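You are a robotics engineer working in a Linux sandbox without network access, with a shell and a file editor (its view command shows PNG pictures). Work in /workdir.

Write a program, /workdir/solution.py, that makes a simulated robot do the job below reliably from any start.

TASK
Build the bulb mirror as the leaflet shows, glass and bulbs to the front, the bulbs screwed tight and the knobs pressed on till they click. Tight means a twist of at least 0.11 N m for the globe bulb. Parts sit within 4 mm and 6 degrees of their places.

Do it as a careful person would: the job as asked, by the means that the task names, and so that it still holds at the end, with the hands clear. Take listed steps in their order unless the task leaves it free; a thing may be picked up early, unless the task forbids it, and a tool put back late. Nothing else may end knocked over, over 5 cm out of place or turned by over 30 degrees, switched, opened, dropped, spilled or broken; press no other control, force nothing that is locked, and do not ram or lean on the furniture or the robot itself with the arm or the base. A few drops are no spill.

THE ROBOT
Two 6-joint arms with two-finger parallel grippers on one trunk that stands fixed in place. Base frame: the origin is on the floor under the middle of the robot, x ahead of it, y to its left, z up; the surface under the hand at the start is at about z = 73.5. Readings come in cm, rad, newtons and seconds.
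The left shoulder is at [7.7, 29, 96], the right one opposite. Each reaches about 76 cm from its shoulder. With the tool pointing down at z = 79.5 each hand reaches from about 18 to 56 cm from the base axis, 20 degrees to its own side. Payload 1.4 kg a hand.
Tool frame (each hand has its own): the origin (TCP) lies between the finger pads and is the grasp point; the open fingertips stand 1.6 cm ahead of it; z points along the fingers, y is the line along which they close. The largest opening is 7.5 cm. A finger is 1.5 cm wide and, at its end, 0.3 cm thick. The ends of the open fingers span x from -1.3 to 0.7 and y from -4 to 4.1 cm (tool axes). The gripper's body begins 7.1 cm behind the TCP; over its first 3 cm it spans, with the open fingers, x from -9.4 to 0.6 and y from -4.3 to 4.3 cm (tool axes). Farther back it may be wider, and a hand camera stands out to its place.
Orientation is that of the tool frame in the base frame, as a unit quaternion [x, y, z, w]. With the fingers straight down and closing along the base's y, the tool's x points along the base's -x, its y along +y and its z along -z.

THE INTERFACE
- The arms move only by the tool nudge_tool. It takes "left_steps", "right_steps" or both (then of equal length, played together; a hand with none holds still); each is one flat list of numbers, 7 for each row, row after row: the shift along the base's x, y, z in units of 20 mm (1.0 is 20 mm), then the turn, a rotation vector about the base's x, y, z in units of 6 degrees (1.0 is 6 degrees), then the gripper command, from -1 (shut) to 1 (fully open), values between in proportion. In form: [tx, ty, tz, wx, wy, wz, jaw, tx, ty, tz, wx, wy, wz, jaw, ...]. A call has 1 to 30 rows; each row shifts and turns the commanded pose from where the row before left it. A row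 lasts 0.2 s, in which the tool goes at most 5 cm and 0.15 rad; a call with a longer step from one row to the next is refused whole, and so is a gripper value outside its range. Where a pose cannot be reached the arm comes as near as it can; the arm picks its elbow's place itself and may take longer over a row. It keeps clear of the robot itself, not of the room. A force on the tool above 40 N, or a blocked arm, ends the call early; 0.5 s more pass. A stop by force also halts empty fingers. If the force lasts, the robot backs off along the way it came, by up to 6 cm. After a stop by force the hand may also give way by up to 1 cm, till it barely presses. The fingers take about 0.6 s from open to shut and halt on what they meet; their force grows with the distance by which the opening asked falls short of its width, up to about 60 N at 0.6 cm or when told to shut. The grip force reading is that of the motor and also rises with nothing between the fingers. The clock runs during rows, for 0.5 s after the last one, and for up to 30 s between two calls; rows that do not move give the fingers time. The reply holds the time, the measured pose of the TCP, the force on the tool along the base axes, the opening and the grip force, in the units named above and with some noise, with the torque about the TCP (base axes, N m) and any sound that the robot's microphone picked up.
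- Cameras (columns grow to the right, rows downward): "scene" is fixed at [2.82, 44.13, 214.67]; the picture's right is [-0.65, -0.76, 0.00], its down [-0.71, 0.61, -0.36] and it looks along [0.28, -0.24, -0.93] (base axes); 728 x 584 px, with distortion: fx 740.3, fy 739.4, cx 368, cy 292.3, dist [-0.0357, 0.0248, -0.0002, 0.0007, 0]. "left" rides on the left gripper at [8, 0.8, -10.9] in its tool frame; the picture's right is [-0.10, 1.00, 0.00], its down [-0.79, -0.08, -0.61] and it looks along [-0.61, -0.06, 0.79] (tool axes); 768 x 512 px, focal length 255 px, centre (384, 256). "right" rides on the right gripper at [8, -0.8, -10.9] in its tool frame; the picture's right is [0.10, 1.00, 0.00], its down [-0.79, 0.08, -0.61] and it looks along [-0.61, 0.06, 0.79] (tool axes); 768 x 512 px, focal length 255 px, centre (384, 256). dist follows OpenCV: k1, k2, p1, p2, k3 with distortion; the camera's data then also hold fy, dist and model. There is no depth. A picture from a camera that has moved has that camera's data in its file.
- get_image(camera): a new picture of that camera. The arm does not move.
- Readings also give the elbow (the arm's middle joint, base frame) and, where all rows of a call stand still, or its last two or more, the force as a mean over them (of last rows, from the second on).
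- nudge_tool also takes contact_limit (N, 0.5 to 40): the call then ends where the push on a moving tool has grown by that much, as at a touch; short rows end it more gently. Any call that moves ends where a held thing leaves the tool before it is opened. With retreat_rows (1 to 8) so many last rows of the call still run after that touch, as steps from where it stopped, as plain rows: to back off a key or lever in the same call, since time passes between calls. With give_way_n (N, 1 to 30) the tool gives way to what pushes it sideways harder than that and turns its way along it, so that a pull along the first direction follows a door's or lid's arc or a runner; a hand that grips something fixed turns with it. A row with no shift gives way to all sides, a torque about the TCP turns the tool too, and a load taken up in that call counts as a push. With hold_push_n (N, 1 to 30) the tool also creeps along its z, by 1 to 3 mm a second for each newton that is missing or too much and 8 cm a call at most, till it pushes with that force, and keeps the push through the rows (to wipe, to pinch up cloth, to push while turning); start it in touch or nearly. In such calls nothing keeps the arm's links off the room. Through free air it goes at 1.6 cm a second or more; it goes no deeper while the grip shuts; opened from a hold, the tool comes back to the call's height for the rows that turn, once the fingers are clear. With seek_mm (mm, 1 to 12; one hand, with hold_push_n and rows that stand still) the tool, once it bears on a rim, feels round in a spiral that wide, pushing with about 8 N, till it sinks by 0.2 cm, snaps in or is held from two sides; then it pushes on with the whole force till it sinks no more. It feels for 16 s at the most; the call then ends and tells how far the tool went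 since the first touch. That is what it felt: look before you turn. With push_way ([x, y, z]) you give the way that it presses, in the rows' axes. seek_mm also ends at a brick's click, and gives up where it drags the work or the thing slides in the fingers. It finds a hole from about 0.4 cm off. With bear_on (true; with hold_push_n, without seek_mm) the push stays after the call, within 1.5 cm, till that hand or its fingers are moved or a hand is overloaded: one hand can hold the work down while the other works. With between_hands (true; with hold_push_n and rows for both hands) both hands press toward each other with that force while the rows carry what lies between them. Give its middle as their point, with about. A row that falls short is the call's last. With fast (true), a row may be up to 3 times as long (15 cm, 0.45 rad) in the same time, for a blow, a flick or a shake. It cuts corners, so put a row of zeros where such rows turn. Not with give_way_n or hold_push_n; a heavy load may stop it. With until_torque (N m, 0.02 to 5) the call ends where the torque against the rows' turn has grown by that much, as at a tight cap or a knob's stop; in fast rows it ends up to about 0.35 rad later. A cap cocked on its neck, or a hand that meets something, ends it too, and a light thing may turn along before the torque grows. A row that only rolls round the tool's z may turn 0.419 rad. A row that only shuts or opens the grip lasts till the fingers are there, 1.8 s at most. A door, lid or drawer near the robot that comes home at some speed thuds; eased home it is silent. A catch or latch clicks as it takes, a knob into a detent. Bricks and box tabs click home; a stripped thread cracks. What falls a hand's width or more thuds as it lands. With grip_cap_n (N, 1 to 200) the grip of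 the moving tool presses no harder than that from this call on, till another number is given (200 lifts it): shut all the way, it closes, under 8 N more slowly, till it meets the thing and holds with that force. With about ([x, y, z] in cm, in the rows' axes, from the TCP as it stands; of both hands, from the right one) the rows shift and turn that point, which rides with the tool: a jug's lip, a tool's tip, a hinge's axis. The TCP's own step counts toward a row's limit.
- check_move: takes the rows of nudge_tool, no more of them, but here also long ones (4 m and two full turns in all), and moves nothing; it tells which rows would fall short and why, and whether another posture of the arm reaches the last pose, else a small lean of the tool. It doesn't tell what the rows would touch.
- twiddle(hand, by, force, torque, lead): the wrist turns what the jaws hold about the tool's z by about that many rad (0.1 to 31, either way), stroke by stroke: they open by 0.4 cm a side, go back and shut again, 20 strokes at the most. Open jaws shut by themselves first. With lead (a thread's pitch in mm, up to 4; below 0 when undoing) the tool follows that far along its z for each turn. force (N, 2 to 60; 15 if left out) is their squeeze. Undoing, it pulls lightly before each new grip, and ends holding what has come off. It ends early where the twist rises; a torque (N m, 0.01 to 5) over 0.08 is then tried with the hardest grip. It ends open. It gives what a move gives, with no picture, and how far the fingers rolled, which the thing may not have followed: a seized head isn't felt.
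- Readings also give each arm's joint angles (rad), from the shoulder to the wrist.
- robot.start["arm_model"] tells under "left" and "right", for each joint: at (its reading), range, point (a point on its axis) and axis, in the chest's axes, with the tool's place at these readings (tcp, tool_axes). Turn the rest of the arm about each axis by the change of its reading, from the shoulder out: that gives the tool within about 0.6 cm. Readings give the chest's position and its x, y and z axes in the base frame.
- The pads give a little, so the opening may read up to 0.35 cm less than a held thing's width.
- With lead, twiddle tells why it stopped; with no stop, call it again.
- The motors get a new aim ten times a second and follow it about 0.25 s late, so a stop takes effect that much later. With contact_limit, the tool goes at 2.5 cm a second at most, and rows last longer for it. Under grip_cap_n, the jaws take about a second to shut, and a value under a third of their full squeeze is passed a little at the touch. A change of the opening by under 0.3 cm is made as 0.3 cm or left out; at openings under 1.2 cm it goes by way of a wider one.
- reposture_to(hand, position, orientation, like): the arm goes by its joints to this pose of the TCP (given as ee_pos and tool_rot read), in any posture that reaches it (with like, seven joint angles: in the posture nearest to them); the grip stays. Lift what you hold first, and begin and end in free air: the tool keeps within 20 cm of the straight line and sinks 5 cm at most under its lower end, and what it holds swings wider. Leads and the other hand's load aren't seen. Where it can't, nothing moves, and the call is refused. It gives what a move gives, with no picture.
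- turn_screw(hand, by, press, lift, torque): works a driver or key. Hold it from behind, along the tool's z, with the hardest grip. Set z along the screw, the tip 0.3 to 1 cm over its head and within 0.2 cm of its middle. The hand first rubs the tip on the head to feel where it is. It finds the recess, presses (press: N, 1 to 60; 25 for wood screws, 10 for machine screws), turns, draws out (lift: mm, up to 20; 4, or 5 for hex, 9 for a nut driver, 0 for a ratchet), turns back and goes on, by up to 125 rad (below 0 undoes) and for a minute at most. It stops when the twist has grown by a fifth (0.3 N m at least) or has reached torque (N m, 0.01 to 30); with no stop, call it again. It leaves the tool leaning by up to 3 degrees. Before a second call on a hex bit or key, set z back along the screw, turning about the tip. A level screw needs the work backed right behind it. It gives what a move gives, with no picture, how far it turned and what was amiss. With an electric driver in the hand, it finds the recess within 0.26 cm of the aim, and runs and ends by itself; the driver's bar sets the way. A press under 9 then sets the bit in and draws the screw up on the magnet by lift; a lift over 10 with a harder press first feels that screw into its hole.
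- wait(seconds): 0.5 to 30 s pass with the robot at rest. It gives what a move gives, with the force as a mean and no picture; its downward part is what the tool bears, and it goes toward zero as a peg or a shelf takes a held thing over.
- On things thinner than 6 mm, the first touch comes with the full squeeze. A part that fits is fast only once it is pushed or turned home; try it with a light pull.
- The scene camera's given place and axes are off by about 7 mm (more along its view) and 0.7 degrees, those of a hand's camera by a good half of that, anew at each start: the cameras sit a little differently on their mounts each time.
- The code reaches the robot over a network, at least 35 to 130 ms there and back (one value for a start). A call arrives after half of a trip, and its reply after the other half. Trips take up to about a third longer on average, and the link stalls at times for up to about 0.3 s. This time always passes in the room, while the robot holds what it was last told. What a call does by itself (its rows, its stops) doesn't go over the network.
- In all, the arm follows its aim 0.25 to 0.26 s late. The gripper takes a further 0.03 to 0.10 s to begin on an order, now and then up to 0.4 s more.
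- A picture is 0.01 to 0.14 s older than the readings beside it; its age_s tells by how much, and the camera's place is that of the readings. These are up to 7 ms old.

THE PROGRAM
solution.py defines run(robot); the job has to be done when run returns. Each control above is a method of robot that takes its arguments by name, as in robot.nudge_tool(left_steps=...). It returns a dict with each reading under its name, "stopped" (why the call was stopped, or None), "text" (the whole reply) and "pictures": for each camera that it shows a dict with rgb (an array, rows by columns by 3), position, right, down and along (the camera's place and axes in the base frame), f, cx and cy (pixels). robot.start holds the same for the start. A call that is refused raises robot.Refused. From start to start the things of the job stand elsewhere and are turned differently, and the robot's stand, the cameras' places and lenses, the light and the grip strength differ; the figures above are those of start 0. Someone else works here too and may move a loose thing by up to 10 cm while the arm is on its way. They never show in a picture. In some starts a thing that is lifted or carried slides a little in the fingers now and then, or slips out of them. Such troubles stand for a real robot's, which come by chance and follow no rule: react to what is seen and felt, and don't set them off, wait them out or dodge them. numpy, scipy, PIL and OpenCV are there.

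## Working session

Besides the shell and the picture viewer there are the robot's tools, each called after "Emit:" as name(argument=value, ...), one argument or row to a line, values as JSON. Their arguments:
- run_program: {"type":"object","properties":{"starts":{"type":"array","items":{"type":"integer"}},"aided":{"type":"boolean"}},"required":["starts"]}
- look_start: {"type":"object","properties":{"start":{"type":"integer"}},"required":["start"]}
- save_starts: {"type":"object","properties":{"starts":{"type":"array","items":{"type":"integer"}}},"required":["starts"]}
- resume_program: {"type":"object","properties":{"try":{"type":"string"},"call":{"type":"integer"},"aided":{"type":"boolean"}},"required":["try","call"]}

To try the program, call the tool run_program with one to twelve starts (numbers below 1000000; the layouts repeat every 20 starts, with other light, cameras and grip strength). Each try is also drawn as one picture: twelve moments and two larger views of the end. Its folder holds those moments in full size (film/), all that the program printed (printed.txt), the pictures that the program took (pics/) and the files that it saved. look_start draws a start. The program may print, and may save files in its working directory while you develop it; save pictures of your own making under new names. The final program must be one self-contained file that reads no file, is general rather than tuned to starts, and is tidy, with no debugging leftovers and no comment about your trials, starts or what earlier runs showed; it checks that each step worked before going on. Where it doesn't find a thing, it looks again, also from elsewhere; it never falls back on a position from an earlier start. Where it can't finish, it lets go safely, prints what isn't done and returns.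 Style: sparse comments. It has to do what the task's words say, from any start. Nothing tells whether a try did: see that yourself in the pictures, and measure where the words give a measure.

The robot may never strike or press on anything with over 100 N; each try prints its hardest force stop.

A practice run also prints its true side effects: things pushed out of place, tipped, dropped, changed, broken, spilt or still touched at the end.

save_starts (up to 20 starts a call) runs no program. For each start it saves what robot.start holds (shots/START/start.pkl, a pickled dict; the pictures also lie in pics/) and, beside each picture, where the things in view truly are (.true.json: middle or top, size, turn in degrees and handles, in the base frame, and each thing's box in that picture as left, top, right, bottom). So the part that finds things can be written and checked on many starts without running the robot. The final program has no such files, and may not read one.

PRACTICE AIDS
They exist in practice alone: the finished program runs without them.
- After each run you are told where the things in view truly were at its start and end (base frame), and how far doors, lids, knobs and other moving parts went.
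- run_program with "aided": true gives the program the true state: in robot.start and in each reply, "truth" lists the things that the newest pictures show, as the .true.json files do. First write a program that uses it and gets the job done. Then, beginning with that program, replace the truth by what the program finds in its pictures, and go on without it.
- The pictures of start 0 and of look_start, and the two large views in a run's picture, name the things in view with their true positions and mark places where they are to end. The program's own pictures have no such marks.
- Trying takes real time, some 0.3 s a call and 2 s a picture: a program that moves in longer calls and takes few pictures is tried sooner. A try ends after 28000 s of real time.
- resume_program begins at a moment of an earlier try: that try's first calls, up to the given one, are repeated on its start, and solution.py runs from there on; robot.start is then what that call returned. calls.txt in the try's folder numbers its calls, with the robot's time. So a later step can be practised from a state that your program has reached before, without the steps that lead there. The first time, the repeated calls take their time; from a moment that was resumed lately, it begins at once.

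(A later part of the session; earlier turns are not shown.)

```bash
cd /workdir && cat src/h_plan.py
```

```text
# ---------------------------------------------------------------- planning

FOOTPRINT = np.c_[np.stack(grid(np.linspace(-13.5, 13.5, 15), np.linspace(-5, 5, 6), [1.6]), 1), np.full(90, 1.3)]


def best_sequence(values, first, trips, tolls):
    """The column for each row that gives the most value less the costs of the first trip and the later ones."""
    total, choices = values[-1], []
    for row, toll in zip(values[-2::-1], tolls[::-1]):
        onward = total - toll * trips
        total = row + onward.max(1)
        choices.append(onward.argmax(1))
    plan = [(total - first).argmax()]
    for choice in choices[::-1]:
        plan.append(choice[plan[-1]])
    return plan


class Planner(Finder):
    """Chooses hands, grasps and where the mirror stands."""

    def __init__(self, robot):
        super().__init__(robot)
        self.seats, self.front_edge, self.middle, self.homes, self.flaws = mirror_seats(), None, None, {}, []
        self.retrying = False

    def group(self, thing):
        return [t for t in self.belief.things if t.known and thing in (t, t.parent)]

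    def mirror(self):
        return self.group(self.base)

    def free_arms(self):
        return [arm for arm in self.belief.arms if not self.held(arm)]

    def seat_pose(self, seat):
        """Where a seat truly is, given how the parts that carry it stand."""
        hosts = [host.thing.pose() @ inv(host.local) for host in seat.hosts] or [self.base.pose()]
        if len(hosts) == 1:
            return hosts[0] @ seat.local
        keys = apply(seat.local, seat.how.keys + Z * seat.how.stroke)
        a, b = apply(hosts[1], keys[0]), apply(hosts[0], keys[1])
        return move((a + b) / 2) @ rz(heading(b - a)) @ move(-keys.mean(0)) @ seat.local

    def mirror_boxes(self, stand, filled):
        return shifted(stand, np.vstack([self.base.boxes(EYE)] + [seat.boxes() for seat in filled]))

    def rate_seat(self, arm, seat, stand=None, grasp=None):
        """Ease of each twin and grasp at a seat, with the earlier seats filled."""
        stand = self.base.pose() if stand is None else stand
        before = self.seats[:self.seats.index(seat)]
        gone = self.loose(*{s.kind for s in before if not s.done} - {seat.kind}) + [seat.thing]
        boxes = self.obstacles(arm, gone + self.mirror(), other_arm=False)
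        boxes = np.vstack([boxes, self.mirror_boxes(stand, before)])
        poses, wanted = (seat.poses, seat.free) if grasp is None else (seat.approach(grasp[None]), True)
        return comfort(self, arm, stand @ poses, boxes, seat.how.width + 0.8, wanted=wanted)

    def offset(self, tray):
        return norm(difference(tray.pose(), self.homes[tray])[:2]) if tray in self.homes else 0

    def pulls(self, thing):
        """The distances by which a part's tray can be drawn toward the robot; for a bulb that is a last resort."""
        tray = thing.parent
        if tray is None or thing.kind in SMALL and not (thing.kind == 'bulb' and self.retrying):
            return [0]
        most = min(10.5 - self.offset(tray), tray.pose()[0, 3] - 38)
        return np.linspace(0, most, int(most / 3.6) + 2) if most > 1.5 else [0]

    def supply_costs(self, thing, ignore=(), pull=None):
        """For each arm, what it costs to get a part into each grasp."""
        if pull is None:
            each = [self.supply_costs(thing, ignore, pull) for pull in self.pulls(thing)]
            return {arm: np.min([costs[arm] for costs in each], 0) for arm in self.belief.arms}
        how, carrier, costs = HANDLING[thing.kind], thing.parent or thing, {}
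        home = carrier.local
        carrier.local = home @ move(0, -pull, 0)
        ease = {arm: rate_picks(self, arm, thing, ignore=ignore).max(0) for arm in self.belief.arms}
        carrier.local = home
        direct = {arm: np.where(ease[arm] > 0, np.maximum(1.4 - ease[arm], 0) / 2, 20) for arm in ease}
        for arm in self.belief.arms:
            if thing.kind in SMALL or thing.kind == 'rail':
                regrasp = 1.0 + direct[arm].min() if thing.kind in ('knob', 'finial') else 20
            else:
                passed = 2.3 + 0.2 * how.costs + direct[self.other(arm)]
                regrasp = np.where(how.pairings(), passed[:, None], 20).min(0)
            costs[arm] = np.minimum(direct[arm], regrasp) + (0.4 + pull / 40) * (pull > 0)
        return costs

    def supplies(self, seats):
        """The supply costs for each of the coming seats, with the easiest parts used first."""
        costs, gone = [], []
        for kind, group in itertools.groupby(seats, lambda seat: seat.kind):
            parts, count = self.loose(kind), len(list(group))
            each = sorted((self.supply_costs(thing, gone) for thing in parts),
                          key=lambda cost: sum(c.mean() for c in cost.values()))
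            costs += (each + [{arm: np.zeros(1) for arm in self.belief.arms}] * count)[:count]
            gone += parts
        return costs

    def stands(self, ignore):
        """Poses of the base on the free table between the trays."""
        x, y, yaw = grid(self.front_edge + np.arange(6, 34, 2), self.middle + np.arange(-10, 11, 2),
                         np.arange(-60, 61, 10))
        T = move(x, y, TABLE) @ rz(yaw - 90)
        parts = [t.boxes() for t in self.loose('post', 'rail')] + [TRUNK]
        return T[self.fits(T, ignore, 0.8) & (room_for(T, FOOTPRINT, np.vstack(parts)) > 2.8)]

    def leeway(self, T, ignore=()):
        """Free space round the base at each of the poses T, wherever the trays may yet be slid."""
        boxes = [self.obstacles(None, [*self.mirror(), *ignore], other_arm=False)[1:], TRUNK]
        boxes += [tray.boxes(home) for tray, home in self.homes.items()]
        boxes += [part.parent.boxes(part.parent.pose() @ move(0, -max(self.pulls(part)), 0))
                  for part in self.loose('pane', 'rail') if part.parent]
        return np.minimum(room_for(T, FOOTPRINT, np.vstack(boxes)), T[..., 0, 3] - self.front_edge - 4.5)

    def fits(self, T, ignore, berth):
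        return self.leeway(T, ignore) > berth

    def presentable(self, T):
        """Whether the mirror may be left there: facing the robot, and all on the table."""
        return (abs(heading(T[:, :3, 1])) < 36) & (placed(T, FOOTPRINT)[..., 0].min(-1) > self.front_edge - 0.5)

    def reach_merits(self, seat, supply, T):
        """How well a seat is served at each stand, going by the arms' reach alone."""
        best = np.full(len(T), -9.0)
        for arm in self.belief.arms:
            free = seat.free & (supply[arm] < 5)
            poses = (inv(arm.root) @ T)[:, None, None] @ seat.poses[free]
            cramped = ((poses @ inv(FLANGE))[..., :3, 3] < (23, 99, 92)).all(-1)
            room = joint_room(inverse(arm.side, poses) - arm.errors[0]) - 2 - 99 * cramped
            ease = np.full((len(T),) + free.shape, -9.0)
            ease[:, free] = ease_of(room.min(-1))
            best = np.maximum(best, (seat.merit(ease.swapaxes(0, 1))[0] - supply[arm]).max(1))
        return best

    def stand_merit(self, seat, supply, stand, wary):
        """How well a seat is served at one stand; wary, it marks down what is only just possible."""
        merit = -9
        for arm in self.belief.arms:
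            ease = self.rate_seat(arm, seat, stand)
            merit = max(merit, (seat.merit(ease - wary * np.clip(2.5 * (1.2 - ease), 0, 1.2))[0] - supply[arm]).max())
        return min(merit + 1.5, 1) if seat.kind in ('knob', 'finial') else merit

    def choose_stand(self, seats):
        """Plans a stand of the base for each coming seat; gives the way to the first and the seats that it serves."""
        small, here, bare = self.loose(*SMALL), self.base.pose(), not self.seats[0].done
        T = self.stands(small)
        T = np.concatenate([[here], T[norm(planar(inv(here) @ T)) > 1.3]])
        supplies, merits = self.supplies(seats), np.ones((len(seats), len(T)))
        for row, seat, supply in zip(merits, seats, supplies):
            if seat.kind not in ('knob', 'finial'):
                allowed = np.flatnonzero(self.presentable(T) | (seat.kind != 'bulb'))
                row[:] = -9
                for part in np.array_split(allowed, len(allowed) // 100 + 1):
                    row[part] = self.reach_merits(seat, supply, T[part])
        trips = 1.2 + cdist(T[:, :2, 3], T[:, :2, 3]) / 30 + 1.2 * cdist(T[:, :2, 0], T[:, :2, 0])
        first = trips[0] * (0.35 if bare else 1.3)
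        trips, first = (costs + 0.7 * ~self.fits(T, [], 0.8) for costs in (trips, first))
        np.fill_diagonal(trips, 0)
        first[0] = 0.8 * seats[0].misfits
        checked = merits < -2
        for attempt in range(90):
            values = np.where(merits > -2, merits + (0.1 + attempt / 100) * checked, -30)
            plan = best_sequence(values, first, trips, [1.3 + 2 * (a.kind == b.kind) for a, b in zip(seats, seats[1:])])
            count = leading(np.diff(plan) == 0) + 1
            fresh = [(i, k) for i, k in enumerate(plan[:count if attempt > 15 else None]) if not checked[i, k]]
            for i, k in fresh:
                checked[i, k], merits[i, k] = True, self.stand_merit(seats[i], supplies[i], T[k], k > 0 or bare)
            if not fresh and merits[0, plan[0]] > -2:
                way = self.drag_way(T[plan[0]], small) if plan[0] else T[:1]
                if way is not None and (plan[0] == 0 or self.can_move(way)):
                    return way, seats[:count]
                first[plan[0]] = 99
        raise NoPlan(f'there is no place for the mirror from which a {seats[0].kind} can be fitted')

    def can_move(self, way):
        """Whether a hand can set the base on its way: by a grip while it is bare, else by a push."""
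        if self.seats[0].done:
            return self.plan_push(way[-1]) is not None
        return self.choose_handle(self.base, way, *wall_handles(), WALL + 1.2)[2] >= min(4, len(way))

    def drag_way(self, goal, ignore):
        """Close poses along which the base can slide to a goal, or None."""
        start, rng = level(self.base.pose()), self.belief.rng
        yaw = wrap(heading(goal[:3, 0]) - heading(start[:3, 0]))
        best, berth = None, min(self.leeway(start, ignore) - 0.2, 0.1)
        for attempt in range(60):
            centres = [start[:3, 3], goal[:3, 3]]
            shares = [0, 1]
            if attempt:
                ahead = max(goal[0, 3] + rng.normal(0, 4), self.front_edge + 6)
                via = np.r_[ahead, self.middle + rng.normal(0, 2), TABLE]
                centres[1:1], shares[1:1] = [via, via], [rng.random() * 0.3, 1 - rng.random() * 0.3]
            knots = np.c_[centres, np.array(shares) * yaw / 4]
            knots = np.vstack([knots[:1]] + [subdivide(a, b, 0.7)[1:] for a, b in zip(knots, knots[1:])])
            way = move(knots[:, :3]) @ rz(heading(start[:3, 0]) + knots[:, 3] * 4)
            if self.fits(way[2:], ignore, berth).all():
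                cost = len(way) + 30 * (not self.fits(way[2:], [], 0.1).all()) \
                    + 20 * (not self.fits(way[4:], ignore, 0.7).all() if len(way) > 4 else 0)
                if best is None or cost < best[0]:
                    best = cost, way
                if cost == len(way) and not attempt:
                    break

    def choose_handle(self, thing, way, handles, costs, opening, berth=0.0, bent=()):
        """The arm and the tool pose on the base or tray that follow a way farthest, and how many poses that is."""
        riders = np.vstack([t.boxes(EYE if t is thing else t.local) for t in self.group(thing)])
        riders = padded(np.delete(riders, 0 if thing is self.base else 2, 0), berth)
        poses, options = stack(handles, handles @ move(0, 0, -4), *bent), []
        for arm in self.free_arms():
            boxes = self.obstacles(arm, self.group(thing), other_arm=False)
            count, least, going = np.zeros(len(handles), int), np.full(len(handles), 9.0), True
            for i in sorted({*range(0, len(way), 3), len(way) - 1}):
                near = np.vstack([boxes, shifted(way[i], riders)])
                ease = comfort(self, arm, way[i] @ poses, near, opening, wanted=going)
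                going = ease > 0
                count[going], least[going] = i + 1, np.minimum(least, ease)[going]
            score = count / len(way) * 8 + least * (count > 0) - costs
            options.append((score.max(), arm, handles[score.argmax()], count[score.argmax()]))
        return max(options, key=lambda option: option[0])[1:]

    def rate_push(self, start, k, length=None):
        """Arm, tool pose just off the base and the number of strides for which push k is possible."""
        way = start @ PUSH_ARCS[k, :length]
        way = way[:1 + leading(self.fits(way[1:], [], min(self.leeway(start) - 0.1, 0.6)))]
        handles, costs = fingertip_handles()
        ready = PUSH_PLACES[k] @ STANDOFF @ handles
        # Under load the soft wrist runs ahead of the fingertips.
        bent = PUSH_PLACES[k] @ move(Z * 1.5) @ ry(9) @ move(-Z * 1.5) @ handles
        arm, handle, count = self.choose_handle(self.base, way, ready, costs, 0, 0.6, [bent])
        return arm, handle, max(count - 1, 0)

    def plan_push(self, goal):
        """Index and length of the first of two pushes that bring the base nearest to a goal; None if none gains."""
        start, ends = level(self.base.pose()), PUSH_ARCS[:, 1:]
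        rest, strides = planar(inv(start @ ends) @ goal), np.arange(ends.shape[1]) + 1
        effort = 1.1 + strides / 30 + 9 * (strides < 3)
        second = cdist(rest.reshape(-1, 3), planar(ends).reshape(-1, 3)).reshape(ends.shape[:2] * 2) + effort
        # What has gone too far away can hardly be pushed back.
        first = effort + np.maximum((start @ ends)[..., 0, 3] - max(start[0, 3], goal[0, 3], 45), 0)
        tried = set()
        for _ in range(250):
            costs = np.minimum(second.min((2, 3)), norm(rest)) + first
            k, i = np.unravel_index(costs.argmin(), costs.shape)
            m, j = np.unravel_index(second[k, i].argmin(), ends.shape[:2])
            if costs[k, i] > norm(planar(inv(start) @ goal)):
                break
            if k not in tried:
                tried.add(k)
                first[k, self.rate_push(start, k)[2]:] = 99
                continue
            if second[k, i, m, j] >= norm(rest[k, i]):
                return k, i + 2
            count = min(self.rate_push(move(beyond, 0, 0) @ start @ ends[k, i], m)[2] for beyond in (0, 1.3))
            if count > j:
                return k, i + 2
            alike = norm(planar(inv(ends[k, i]) @ ends)) < 2.5
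            second[alike, m if count else slice(m - m % 3, m - m % 3 + 3), count:] += 5
        return None

    def tray_pull(self, thing, arm, merit):
        """How far a part's tray has to come forward for the part to be gripped well."""
        return max(self.pulls(thing), key=lambda pull: (merit - self.supply_costs(thing, pull=pull)[arm]).max())

    def choose_part(self, seat):
        """The part and the arm for a seat, with the merit of each grasp there; None where nothing serves."""
        merits = {arm: seat.merit(self.rate_seat(arm, seat))[0] for arm in self.belief.arms}
        options = []
        for thing in self.loose(seat.kind):
            for arm, costs in self.supply_costs(thing).items():
                score = (merits[arm] - costs).max()
                if score > -2:
                    options.append((score - 0.8 * seat.tried.count((thing, arm)), thing, arm, merits[arm]))
        return max(options, key=lambda option: option[0])[1:] if options else None

    def plan_handover(self, thing, arm, merit, gives):
        """The giver's grasp, this hand's grasp and the pose in which a part changes hands."""
        how, giver, rng = HANDLING[thing.kind], self.other(arm), self.belief.rng
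        boxes = np.vstack([self.obstacles(arm, [thing], other_arm=False), TRUNK])
        pairs = np.argwhere(how.pairings() & (gives > -6)[:, None] & (merit > -2))
        count = 2500
        for i, j in pairs[np.argsort(-gives[pairs[:, 0]] - merit[pairs[:, 1]])][:80]:
            tilt = 14 if thing.kind == 'pane' else 60
            T = move(rng.uniform((27, -20, 86), (52, 25, 104), (count, 3))) @ rz(rng.uniform(0, 360, count)) \
                @ rx(rng.normal(0, tilt, count)) @ ry(rng.normal(0, tilt, count)) @ move(-centre_of(thing))
            q = [hand.solve(T[:, None] @ G @ move(0, 0, [0, -4])) for hand, G in zip((giver, arm), how.grasps[[i, j]])]
            room = np.minimum(joint_room(q[0]).min(1), joint_room(q[1]).min(1))
            order = np.argsort(-np.minimum(room, 14) - 40 * T[:, 2, 2] * (thing.kind == 'pane'))
            for k in order[room[order] > 6][:60]:
                if room_for(T[k], thing.shape.probes, boxes) > 2.5 \
                        and self.clearance(giver, q[0][k], boxes[:-2]).min() > 1.5 \
                        and self.clearance(arm, q[1][k], boxes[:-2]).min() > 1.5 \
                        and self.clearance(arm, q[1][k], giver.boxes(q[0][k, 0], 1), how.width + 2).min() > 0.4:
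                    return i, j, T[k]
        raise NoPlan(f'the {thing.kind} cannot be passed from hand to hand')

    def plan_relay(self, thing, arm, carries, merit=None, avoid=()):
        """A grasp with which to move a small part, and a free spot from which a grasp of merit can take it."""
        how, rng, count = HANDLING[thing.kind], self.belief.rng, 600
        boxes = np.vstack([self.obstacles(arm, [thing], other_arm=False), TRUNK, *avoid])
        spots = np.c_[self.front_edge + rng.uniform(3, 34, count), self.middle + arm.side * rng.uniform(-12, 46, count),
                      np.full(count, TABLE)]
        spots[:, 2] = self.floor_at(spots)
        free = room_for(move(spots), np.array([[0, 0, 1.5, 1.2]]), boxes[boxes[:, 11] + boxes[:, 14] > TABLE + 1])
        spots = spots[free > 2]
        options = []
        for spot in spots[np.argsort(norm(spots - thing.pose()[:3, 3]))][::max(1, len(spots) // 24)]:
            there = rate_picks(self, arm, thing, move(spot), avoid=avoid[-1:])
            carry = carries + there.max(0)
            score = carry.max() + (0 if merit is None else (there.max(0) + merit).max())
            pose = move(spot) @ how.twins[there[:, carry.argmax()].argmax()]
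            options.append((score - 0.025 * len(options), carry.argmax(), pose))
        best = max(options, key=lambda option: option[0], default=[-9])
        if best[0] < -2:
            raise NoPlan(f'there is no free spot for the {thing.kind}')
        return best[1:]
```

```bash
cd /workdir && cat src/k_build.py src/l_run.py
```

```text
# ---------------------------------------------------------------- the job

OVERVIEWS = [(29, 36, 103, 5, 12, 0), (30, 12, 102, -25, 12, 0), (34, 24, 103, -10, 24, 0), (38, 14, 98, -25, 6, -45),
             (33, 46, 98, 20, 5, -30), (26, 28, 99, 0, 5, 0), (36, 40, 102, 10, 24, 20)]


class Builder(Fitter):
    """Works through the leaflet."""

    def __init__(self, robot):
        super().__init__(robot)
        self.served, self.bumps = [], 0

    def overview(self):
        """Finds the trays and the base from high above."""
        large = [self.bulb_tray, self.base, self.frame_tray]
        self.hazards = [fixed_box((17, -100, 0), (150, 100, TABLE + 17.5)), fixed_box((55, -100, 0), (150, 100, 140))]
        for arm in self.belief.arms:
            self.look_at_fingers(View(arm, self.robot.start['pictures'][arm.name]['rgb']))
            self.park(arm)
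        for k, (x, y, z, yaw, pitch, roll) in enumerate(OVERVIEWS):
            for arm in self.belief.arms:
                with suppress(Blocked):
                    self.travel(arm, tool((x, y * arm.side + 4, z), yaw * arm.side, pitch, roll * arm.side))
                view = self.picture(arm)
                self.look_at_fingers(view)
                self.belief.observe(view)
                for thing in large:
                    if not thing.known and self.find(view, thing) and thing is self.bulb_tray:
                        self.unpack(view)
                self.note('overview', view)
            self.belief.soften(0.15)
            if k and all(thing.known for thing in large):
                self.hazards = []
                return
        raise Failed(f'the {next(thing.kind for thing in large if not thing.known)} is nowhere to be seen')

    def unpack(self, view):
        """The bulbs and the pane come in holders on their tray."""
        if norm(self.frame_tray.pose()[:3, 3] - self.bulb_tray.pose()[:3, 3]) < 24:
            self.frame_tray.known = False
        self.belief.put(self.belief.add('pane'), self.bulb_tray, PANE_SLOT, spread((0.25, 0.1, 0.05), (0.7, 0.2, 0.3)))
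        for nest in NESTS:
            bulb = self.belief.add('bulb')
            self.belief.put(bulb, self.bulb_tray, nest, spread(0.08, (1.5, 1.5, 0)), nest @ PIVOT)
        self.belief.observe(view, self.group(self.bulb_tray))

    def survey(self):
        """Finds all parts. The arms keep to the strip of table that the trays take up."""
        self.overview()
        (x, right, _), left = self.bulb_tray.pose()[:3, 3], self.frame_tray.pose()[1, 3]
        self.front_edge, self.middle = x - 17, (left + right) / 2
        self.area = np.array([(x - 18, right - 24), (x + 20, left + 22)])
        self.room = np.array([TABLE_BOX, fixed_box((0, -100, 0), (30, 100, 30), move(x + 20.5, 0, TABLE) @ ry(30)),
                              fixed_box((x + 28, -100, 105), (150, 100, 140))])
        for tray, kinds, spot in ((self.frame_tray, ('rail', 'post', 'post'), (0, 0, 0)),
                                  (self.frame_tray, ('finial', 'finial'), (6, -10, 0)),
                                  (self.bulb_tray, ('knob', 'knob'), (0, -9, 0))):
            wanted = [self.belief.add(kind) for kind in kinds]
            for thing in wanted:
                thing.origin = tray.pose() @ move(spot)
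            self.seek(wanted, wanted[0].origin[:3, 3], 30, looks=18)
        for arm in self.belief.arms:
            self.look_over(arm, self.base, (22, 32))

    def seek(self, wanted, near, radius, height=6, looks=12):
        """Searches the table for things, outward from a place and from ever new viewpoints."""
        cells = np.stack(grid(*[np.arange(a + 2, b, 3) for a, b in self.area.T], [TABLE + 3.5]), 1)
        reach = 8 if wanted[0].kind in SMALL else 13 if wanted[0].kind in HANDLING else 20
        likely = np.exp(-norm(cells[:, :2] - near[:2]) / 10)
        need, rng = likely.copy(), self.belief.rng
        self.hazards = [fixed_box((-radius, -radius, 0), (radius, radius, height), move(*near[:2], TABLE))]
        try:
            for k in range(looks):
                target = cells[need.argmax()] if reach < 15 else near + rng.normal(0, (3, 3, 0))
                arm = min(self.free_arms(), key=lambda a: norm(a.shoulder[:3, 3] - target) + rng.normal(0, 4))
                patch = cells[norm(cells - target) < reach]
                self.watch(arm, patch, near=(14 + reach, 22 + reach), rate=lambda u: 2 * u[:, 2])
                view = self.look(arm)
                uv, depth = project(arm.camera(), cells)
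                need[(sample(view.mask, uv) == 0) & (depth > 0) & (depth < 35)] *= 0.3
                if all(thing.known or self.find(self.view, thing) and self.confirm(arm, thing) for thing in wanted):
                    return True
                need[norm(cells - target) < 5] *= 0.5
                need += 0.05 * likely * (k % 3 == 2)
            return False
        finally:
            self.hazards = []

    def confirm(self, arm, thing):
        """Finds a small part once more from close above, where it can't be mistaken."""
        if thing.kind not in SMALL:
            return True
        place, thing.known = thing.pose()[:3, 3], False
        self.watch(arm, around(move(place), 2.5, [1.5]), near=(15, 23), rate=lambda u: 4 * u[:, 2])
        return self.find(self.look(arm), thing, place)

    def back_off(self):
        """Opens the empty hands and draws them out of tight places."""
        for arm in self.free_arms():
            if arm.jaw < -0.9:
                self.grip(arm, arm.gap + 1.2)
            self.step_clear(arm, 2)

    def refind(self, thing, looks):
        """Looks for a thing where it was, then all round that place."""
        place, tall = apply(thing.pose(), centre_of(thing)), thing is self.base and self.seats[0].done
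        arms = sorted(self.free_arms(), key=lambda arm: norm(arm.shoulder[:3, 3] - place))
        near = (16, 28) if thing.kind in HANDLING else (26, 36)
        if thing.known and any(self.look_over(arms[k % len(arms)], thing, near) for k in range(looks)):
            return True
        thing.known, thing.fallen = False, thing.kind in HANDLING
        if thing.kind in PATTERNS and self.seek([thing], place, *(22, 25) if tall else (14, 6 + 2 * thing.fallen)):
            return True
        if thing.kind not in HANDLING:
            thing.known, self.hazards = True, [fixed_box((-22, -22, 0), (22, 22, 25), move(*place[:2], TABLE))]
            raise Hopeless(f'the {thing.kind} cannot be found')
        return False

    def recover(self, thing, dropped):
        """Finds a thing again that was moved or has fallen."""
        seat = next((seat for seat in self.seats if seat.thing is thing), None)
        if dropped:
            thing.known = thing.kind in RATTLE and norm((thing.pose() - thing.origin)[:2, 3]) < 3
        if dropped and thing.known:
            holder = inv(self.bulb_tray.pose()) @ thing.origin
            self.belief.put(thing, self.bulb_tray, holder, spread((0.3, 0.1, 0.1), 0.5))
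            self.belief.loosen(*rattled(thing))
        self.back_off()
        if isinstance(thing.parent, Thing):
            self.refind(thing.parent, 1)
        found = self.refind(thing, 1 + bool(seat) + (thing.kind not in PATTERNS))
        if seat and not (found and thing.parent is self.base and self.in_seat(self.view, seat)):
            seat.done, seat.thing = False, None
            if found and thing.parent:
                self.belief.put(thing, None, thing.pose(), spread(0.1, 1))
        if not found:
            raise Failed(f'the {thing.kind} cannot be found')

    def move_tray(self, tray, goal):
        """Slides a tray straight along its length, with all that lies on it."""
        self.homes.setdefault(tray, tray.pose())
        for _ in range(2):
            start = level(tray.pose())
            shift = apply(inv(start), goal[:3, 3])[1]
            if abs(shift) > 1.0:
                self.load_trays()
                self.drag(tray, start @ move(0, np.linspace(0, shift, int(abs(shift) / 0.6) + 2), 0))

    def restore(self, tray):
        self.persist(lambda: self.move_tray(tray, self.homes[tray]), lambda: self.offset(tray) < 2.8, 3)

    def clear_way(self, way, needed):
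        """Moves the small parts that the base would run into, or hem in where they are needed."""
        swept = [self.base.boxes(T) for T in way] + [padded(self.mirror_boxes(way[-1], self.seats[:4]), 1.5)]
        for thing in self.loose('knob', 'finial'):
            hit = room_for(thing.pose(), thing.shape.probes, np.vstack(swept[:-1])) < 0.8
            later = max(rate_picks(self, arm, thing, None, self.mirror(), swept[-1:]).max() for arm in self.belief.arms)
            if hit or later < 0 and thing.kind in needed:
                costs = HANDLING[thing.kind].costs
                for arm in sorted(self.free_arms(), key=lambda a: (costs - rate_picks(self, a, thing)).min()):
                    try:
                        self.relay(arm, thing, avoid=swept)
                        break
                    except NoPlan:
                        continue
                else:
                    if hit:
                        raise NoPlan(f'a {thing.kind} lies in the way of the base')

    def relocate(self, seat):
        """Moves the base to where the hands can work on it; a bare base that falls short gets a new plan."""
        for _ in range(3):
            way, served = self.choose_stand([s for s in self.seats[self.seats.index(seat):] if not s.done])
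            self.note('stand', way[-1][:2, 3], heading(way[-1][:3, 1]), len(served))
            if len(way) > 1:
                self.clear_way(way, {seat.kind for seat in served})
                self.slide_base(way[-1])
                seat.misfits = 0
            self.served = served
            if self.seats[0].done or norm(planar(inv(self.base.pose()) @ way[-1])) < 2:
                return

    def slide_base(self, goal):
        for slack in (0.4, 1.3, 1.5, 2.0, 2.6, 2.6):
            if self.seats[0].done:
                push = self.plan_push(goal)
                if push is None:
                    return
                self.shove(*push)
            elif norm(planar(inv(self.base.pose()) @ goal)) > slack:
                rest = self.drag_way(goal, [])
                if rest is None or not self.can_move(rest):
                    return
                self.drag(self.base, rest)

    def fill(self, seat):
        """Does one step of the leaflet, from whatever state the last attempt has left."""
        self.retrying, seat.attempts = seat.attempts > 0, seat.attempts + 1
        for arm in self.belief.arms:
            if self.held(arm):
                try:
                    return self.fit(arm, seat, self.held(arm))
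                except NoPlan:
                    self.put_back(arm)
                    self.served, seat.misfits = [], seat.misfits + 1
        if seat.thing:
            return self.resume(seat) or self.relocate(seat)
        if not self.loose(seat.kind):
            thing = next((t for t in self.belief.things if t.kind == seat.kind and not t.known), None)
            if thing is None or thing.kind not in PATTERNS or not self.seek([thing], thing.origin[:3, 3], 14):
                raise Missing(f'a {seat.kind} is missing')
        self.load_trays()
        choice = self.choose_part(seat) if seat in self.served else None
        for _ in range(2):
            if choice is None:
                self.relocate(seat)
                choice = self.choose_part(seat)
        if choice is None:
            raise NoPlan(f'no hand can fit the {seat.kind}')
        thing, arm, merit = choice
        seat.tried.append((thing, arm))
        self.note('seat', self.seats.index(seat), seat.kind, arm.name)
        if pull := self.tray_pull(thing, arm, merit):
            self.move_tray(thing.parent, thing.parent.pose() @ move(0, -pull, 0))
        self.fetch(arm, thing, merit)
        self.note('fetched')
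        self.fit(arm, seat, thing)

    def put_back(self, arm):
        """Lays a held part down where it came from, or on a free spot."""
        thing, rng = self.held(arm), self.belief.rng
        how, poses = HANDLING[thing.kind], [thing.origin @ LEAN if thing.kind == 'pane' else thing.origin]
        if thing.kind not in ('pane', 'bulb'):
            spots = np.c_[rng.uniform(self.area[0] + 4, self.area[1] - 4, (300, 2)), np.zeros(300)]
            spots[:, 2] = self.floor_at(spots)
            poses += list(move(spots) @ rz(rng.uniform(0, 360, 300)) @ PATTERNS[thing.kind][0].rests[0])
        boxes = self.obstacles(arm, other_arm=False)
        free = room_for(move(Z * 0.5) @ np.array(poses), thing.shape.probes, boxes) > 0.3
        poses = (np.array(poses)[free | (np.arange(len(poses)) == 0)][:, None] @ how.twins).reshape(-1, 4, 4)
        T = poses @ inv(thing.local)
        ease = comfort(self, arm, stack(T, move(Z * 2.5) @ T, T @ move(0, 0, -3.5)), boxes, arm.gap + 1.2)
        for pose in poses[ease > 0][:5]:
            with suppress(Blocked):
                return self.put_down(arm, thing, pose)
        raise NoPlan(f'there is no place to put the {thing.kind} down')

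    def persist(self, task, done, tries=9):
        """Repeats a task, dealing with what went wrong, until it is done."""
        trouble = None
        for left in range(tries, -1, -1):
            try:
                if isinstance(trouble, Lost):
                    self.recover(trouble.thing, trouble.dropped)
                elif trouble:
                    self.back_off()
                if left and not done():
                    task()
                if done():
                    return True
                trouble = None
            except Missing as error:
                self.note('trouble', error)
                return False
            except Bumped as error:
                trouble, self.bumps = Lost(self.base), self.bumps + 1
                self.note('trouble', error)
                if self.bumps > 2:
                    raise Hopeless('the arms keep meeting things') from error
            except Failed as error:
                trouble = error
                self.note('trouble', error)
        return done()

    def inspect(self):
        """Looks the finished mirror over; raises Lost for a part that isn't in its place."""
        unseen = [seat for seat in self.seats if seat.done]
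        for k in range(6):
            if k > 1 and not unseen:
                return
            arm = self.belief.arms[k % 2]
            points = [apply(self.seat_pose(s), Z * (1 if s.kind in SMALL else 2)) for s in unseen or self.seats]
            front = -self.base.pose()[:3, 1]
            self.watch(arm, np.array(points) + 2.5 * front, near=(22, 32), rate=lambda u: u @ front)
            view = self.look(arm)
            unseen = [seat for seat in unseen if not self.in_seat(view, seat)]
        if unseen:
            raise Lost(unseen[0].thing)

    def upright(self):
        return abs(self.set_back(self.seats[-1])) < 0.33

    def straighten(self):
        """Stands the finished frame upright where it leans in the play of its posts."""
        if not any(self.resume(seat) for seat in self.seats[:-3:-1]):
            raise NoPlan('no hand can stand the frame upright')

    def build(self):
        self.survey()
        self.note('surveyed')
        self.assemble()

    def assemble(self):
        """Fits the parts in their order; a second round makes good what the inspection finds amiss."""
        for _ in range(2):
            for seat in self.seats:
                if not self.persist(lambda: self.fill(seat), lambda: seat.done) and seat.kind not in SMALL:
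                    return
                if seat.kind in ('pane', 'rail'):
                    self.restore(self.bulb_tray if seat.kind == 'pane' else self.frame_tray)
                self.note('done')
            self.persist(self.inspect, lambda: False, 1)
            if all(seat.done for seat in self.seats):
                if not self.persist(self.straighten, self.upright, 2):
                    self.flaws.append('the frame leans')
                return

    def unload(self, arm):
        """Lowers a part that has no better place until it rests on something, and lets go."""
        thing = self.held(arm)
        arm.anchor()
        self.line(arm, move(Z * (TABLE + 1 - arm.pose()[2, 3])) @ arm.pose(), contact_limit=8)
        self.belief.put(thing, None, thing.pose(), spread(0.5, 5))
        self.let_go(arm, arm.gap + 0.3)

    def stand_down(self):
        """Puts down what is held, slides the trays back and takes the hands clear."""
        for arm in self.belief.arms:
            with suppress(Hopeless):
                self.persist(lambda: self.put_back(arm), lambda: not self.held(arm), 2)
            if self.held(arm):
                self.unload(arm)
        for tray in self.trays:
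            with suppress(Hopeless):
                self.restore(tray)
            if self.offset(tray) > 5:
                self.flaws.append(f'the {tray.kind} is not back in its place')
        for arm in self.free_arms():
            try:
                self.park(arm)
            except Failed:
                self.back_off()


def run(robot):
    builder = Builder(robot)
    for stage in (builder.build, builder.stand_down):
        try:
            stage()
        except Exception as trouble:
            builder.note('crash', trouble)
            print(f'Stopped: {trouble}.')
    missing = ', '.join(seat.kind for seat in builder.seats if not seat.done)
    undone = ([f'still to fit: {missing}'] if missing else []) + builder.flaws
    print('Not done: ' + '; '.join(undone) + '.' if undone else 'The mirror is built.')
```

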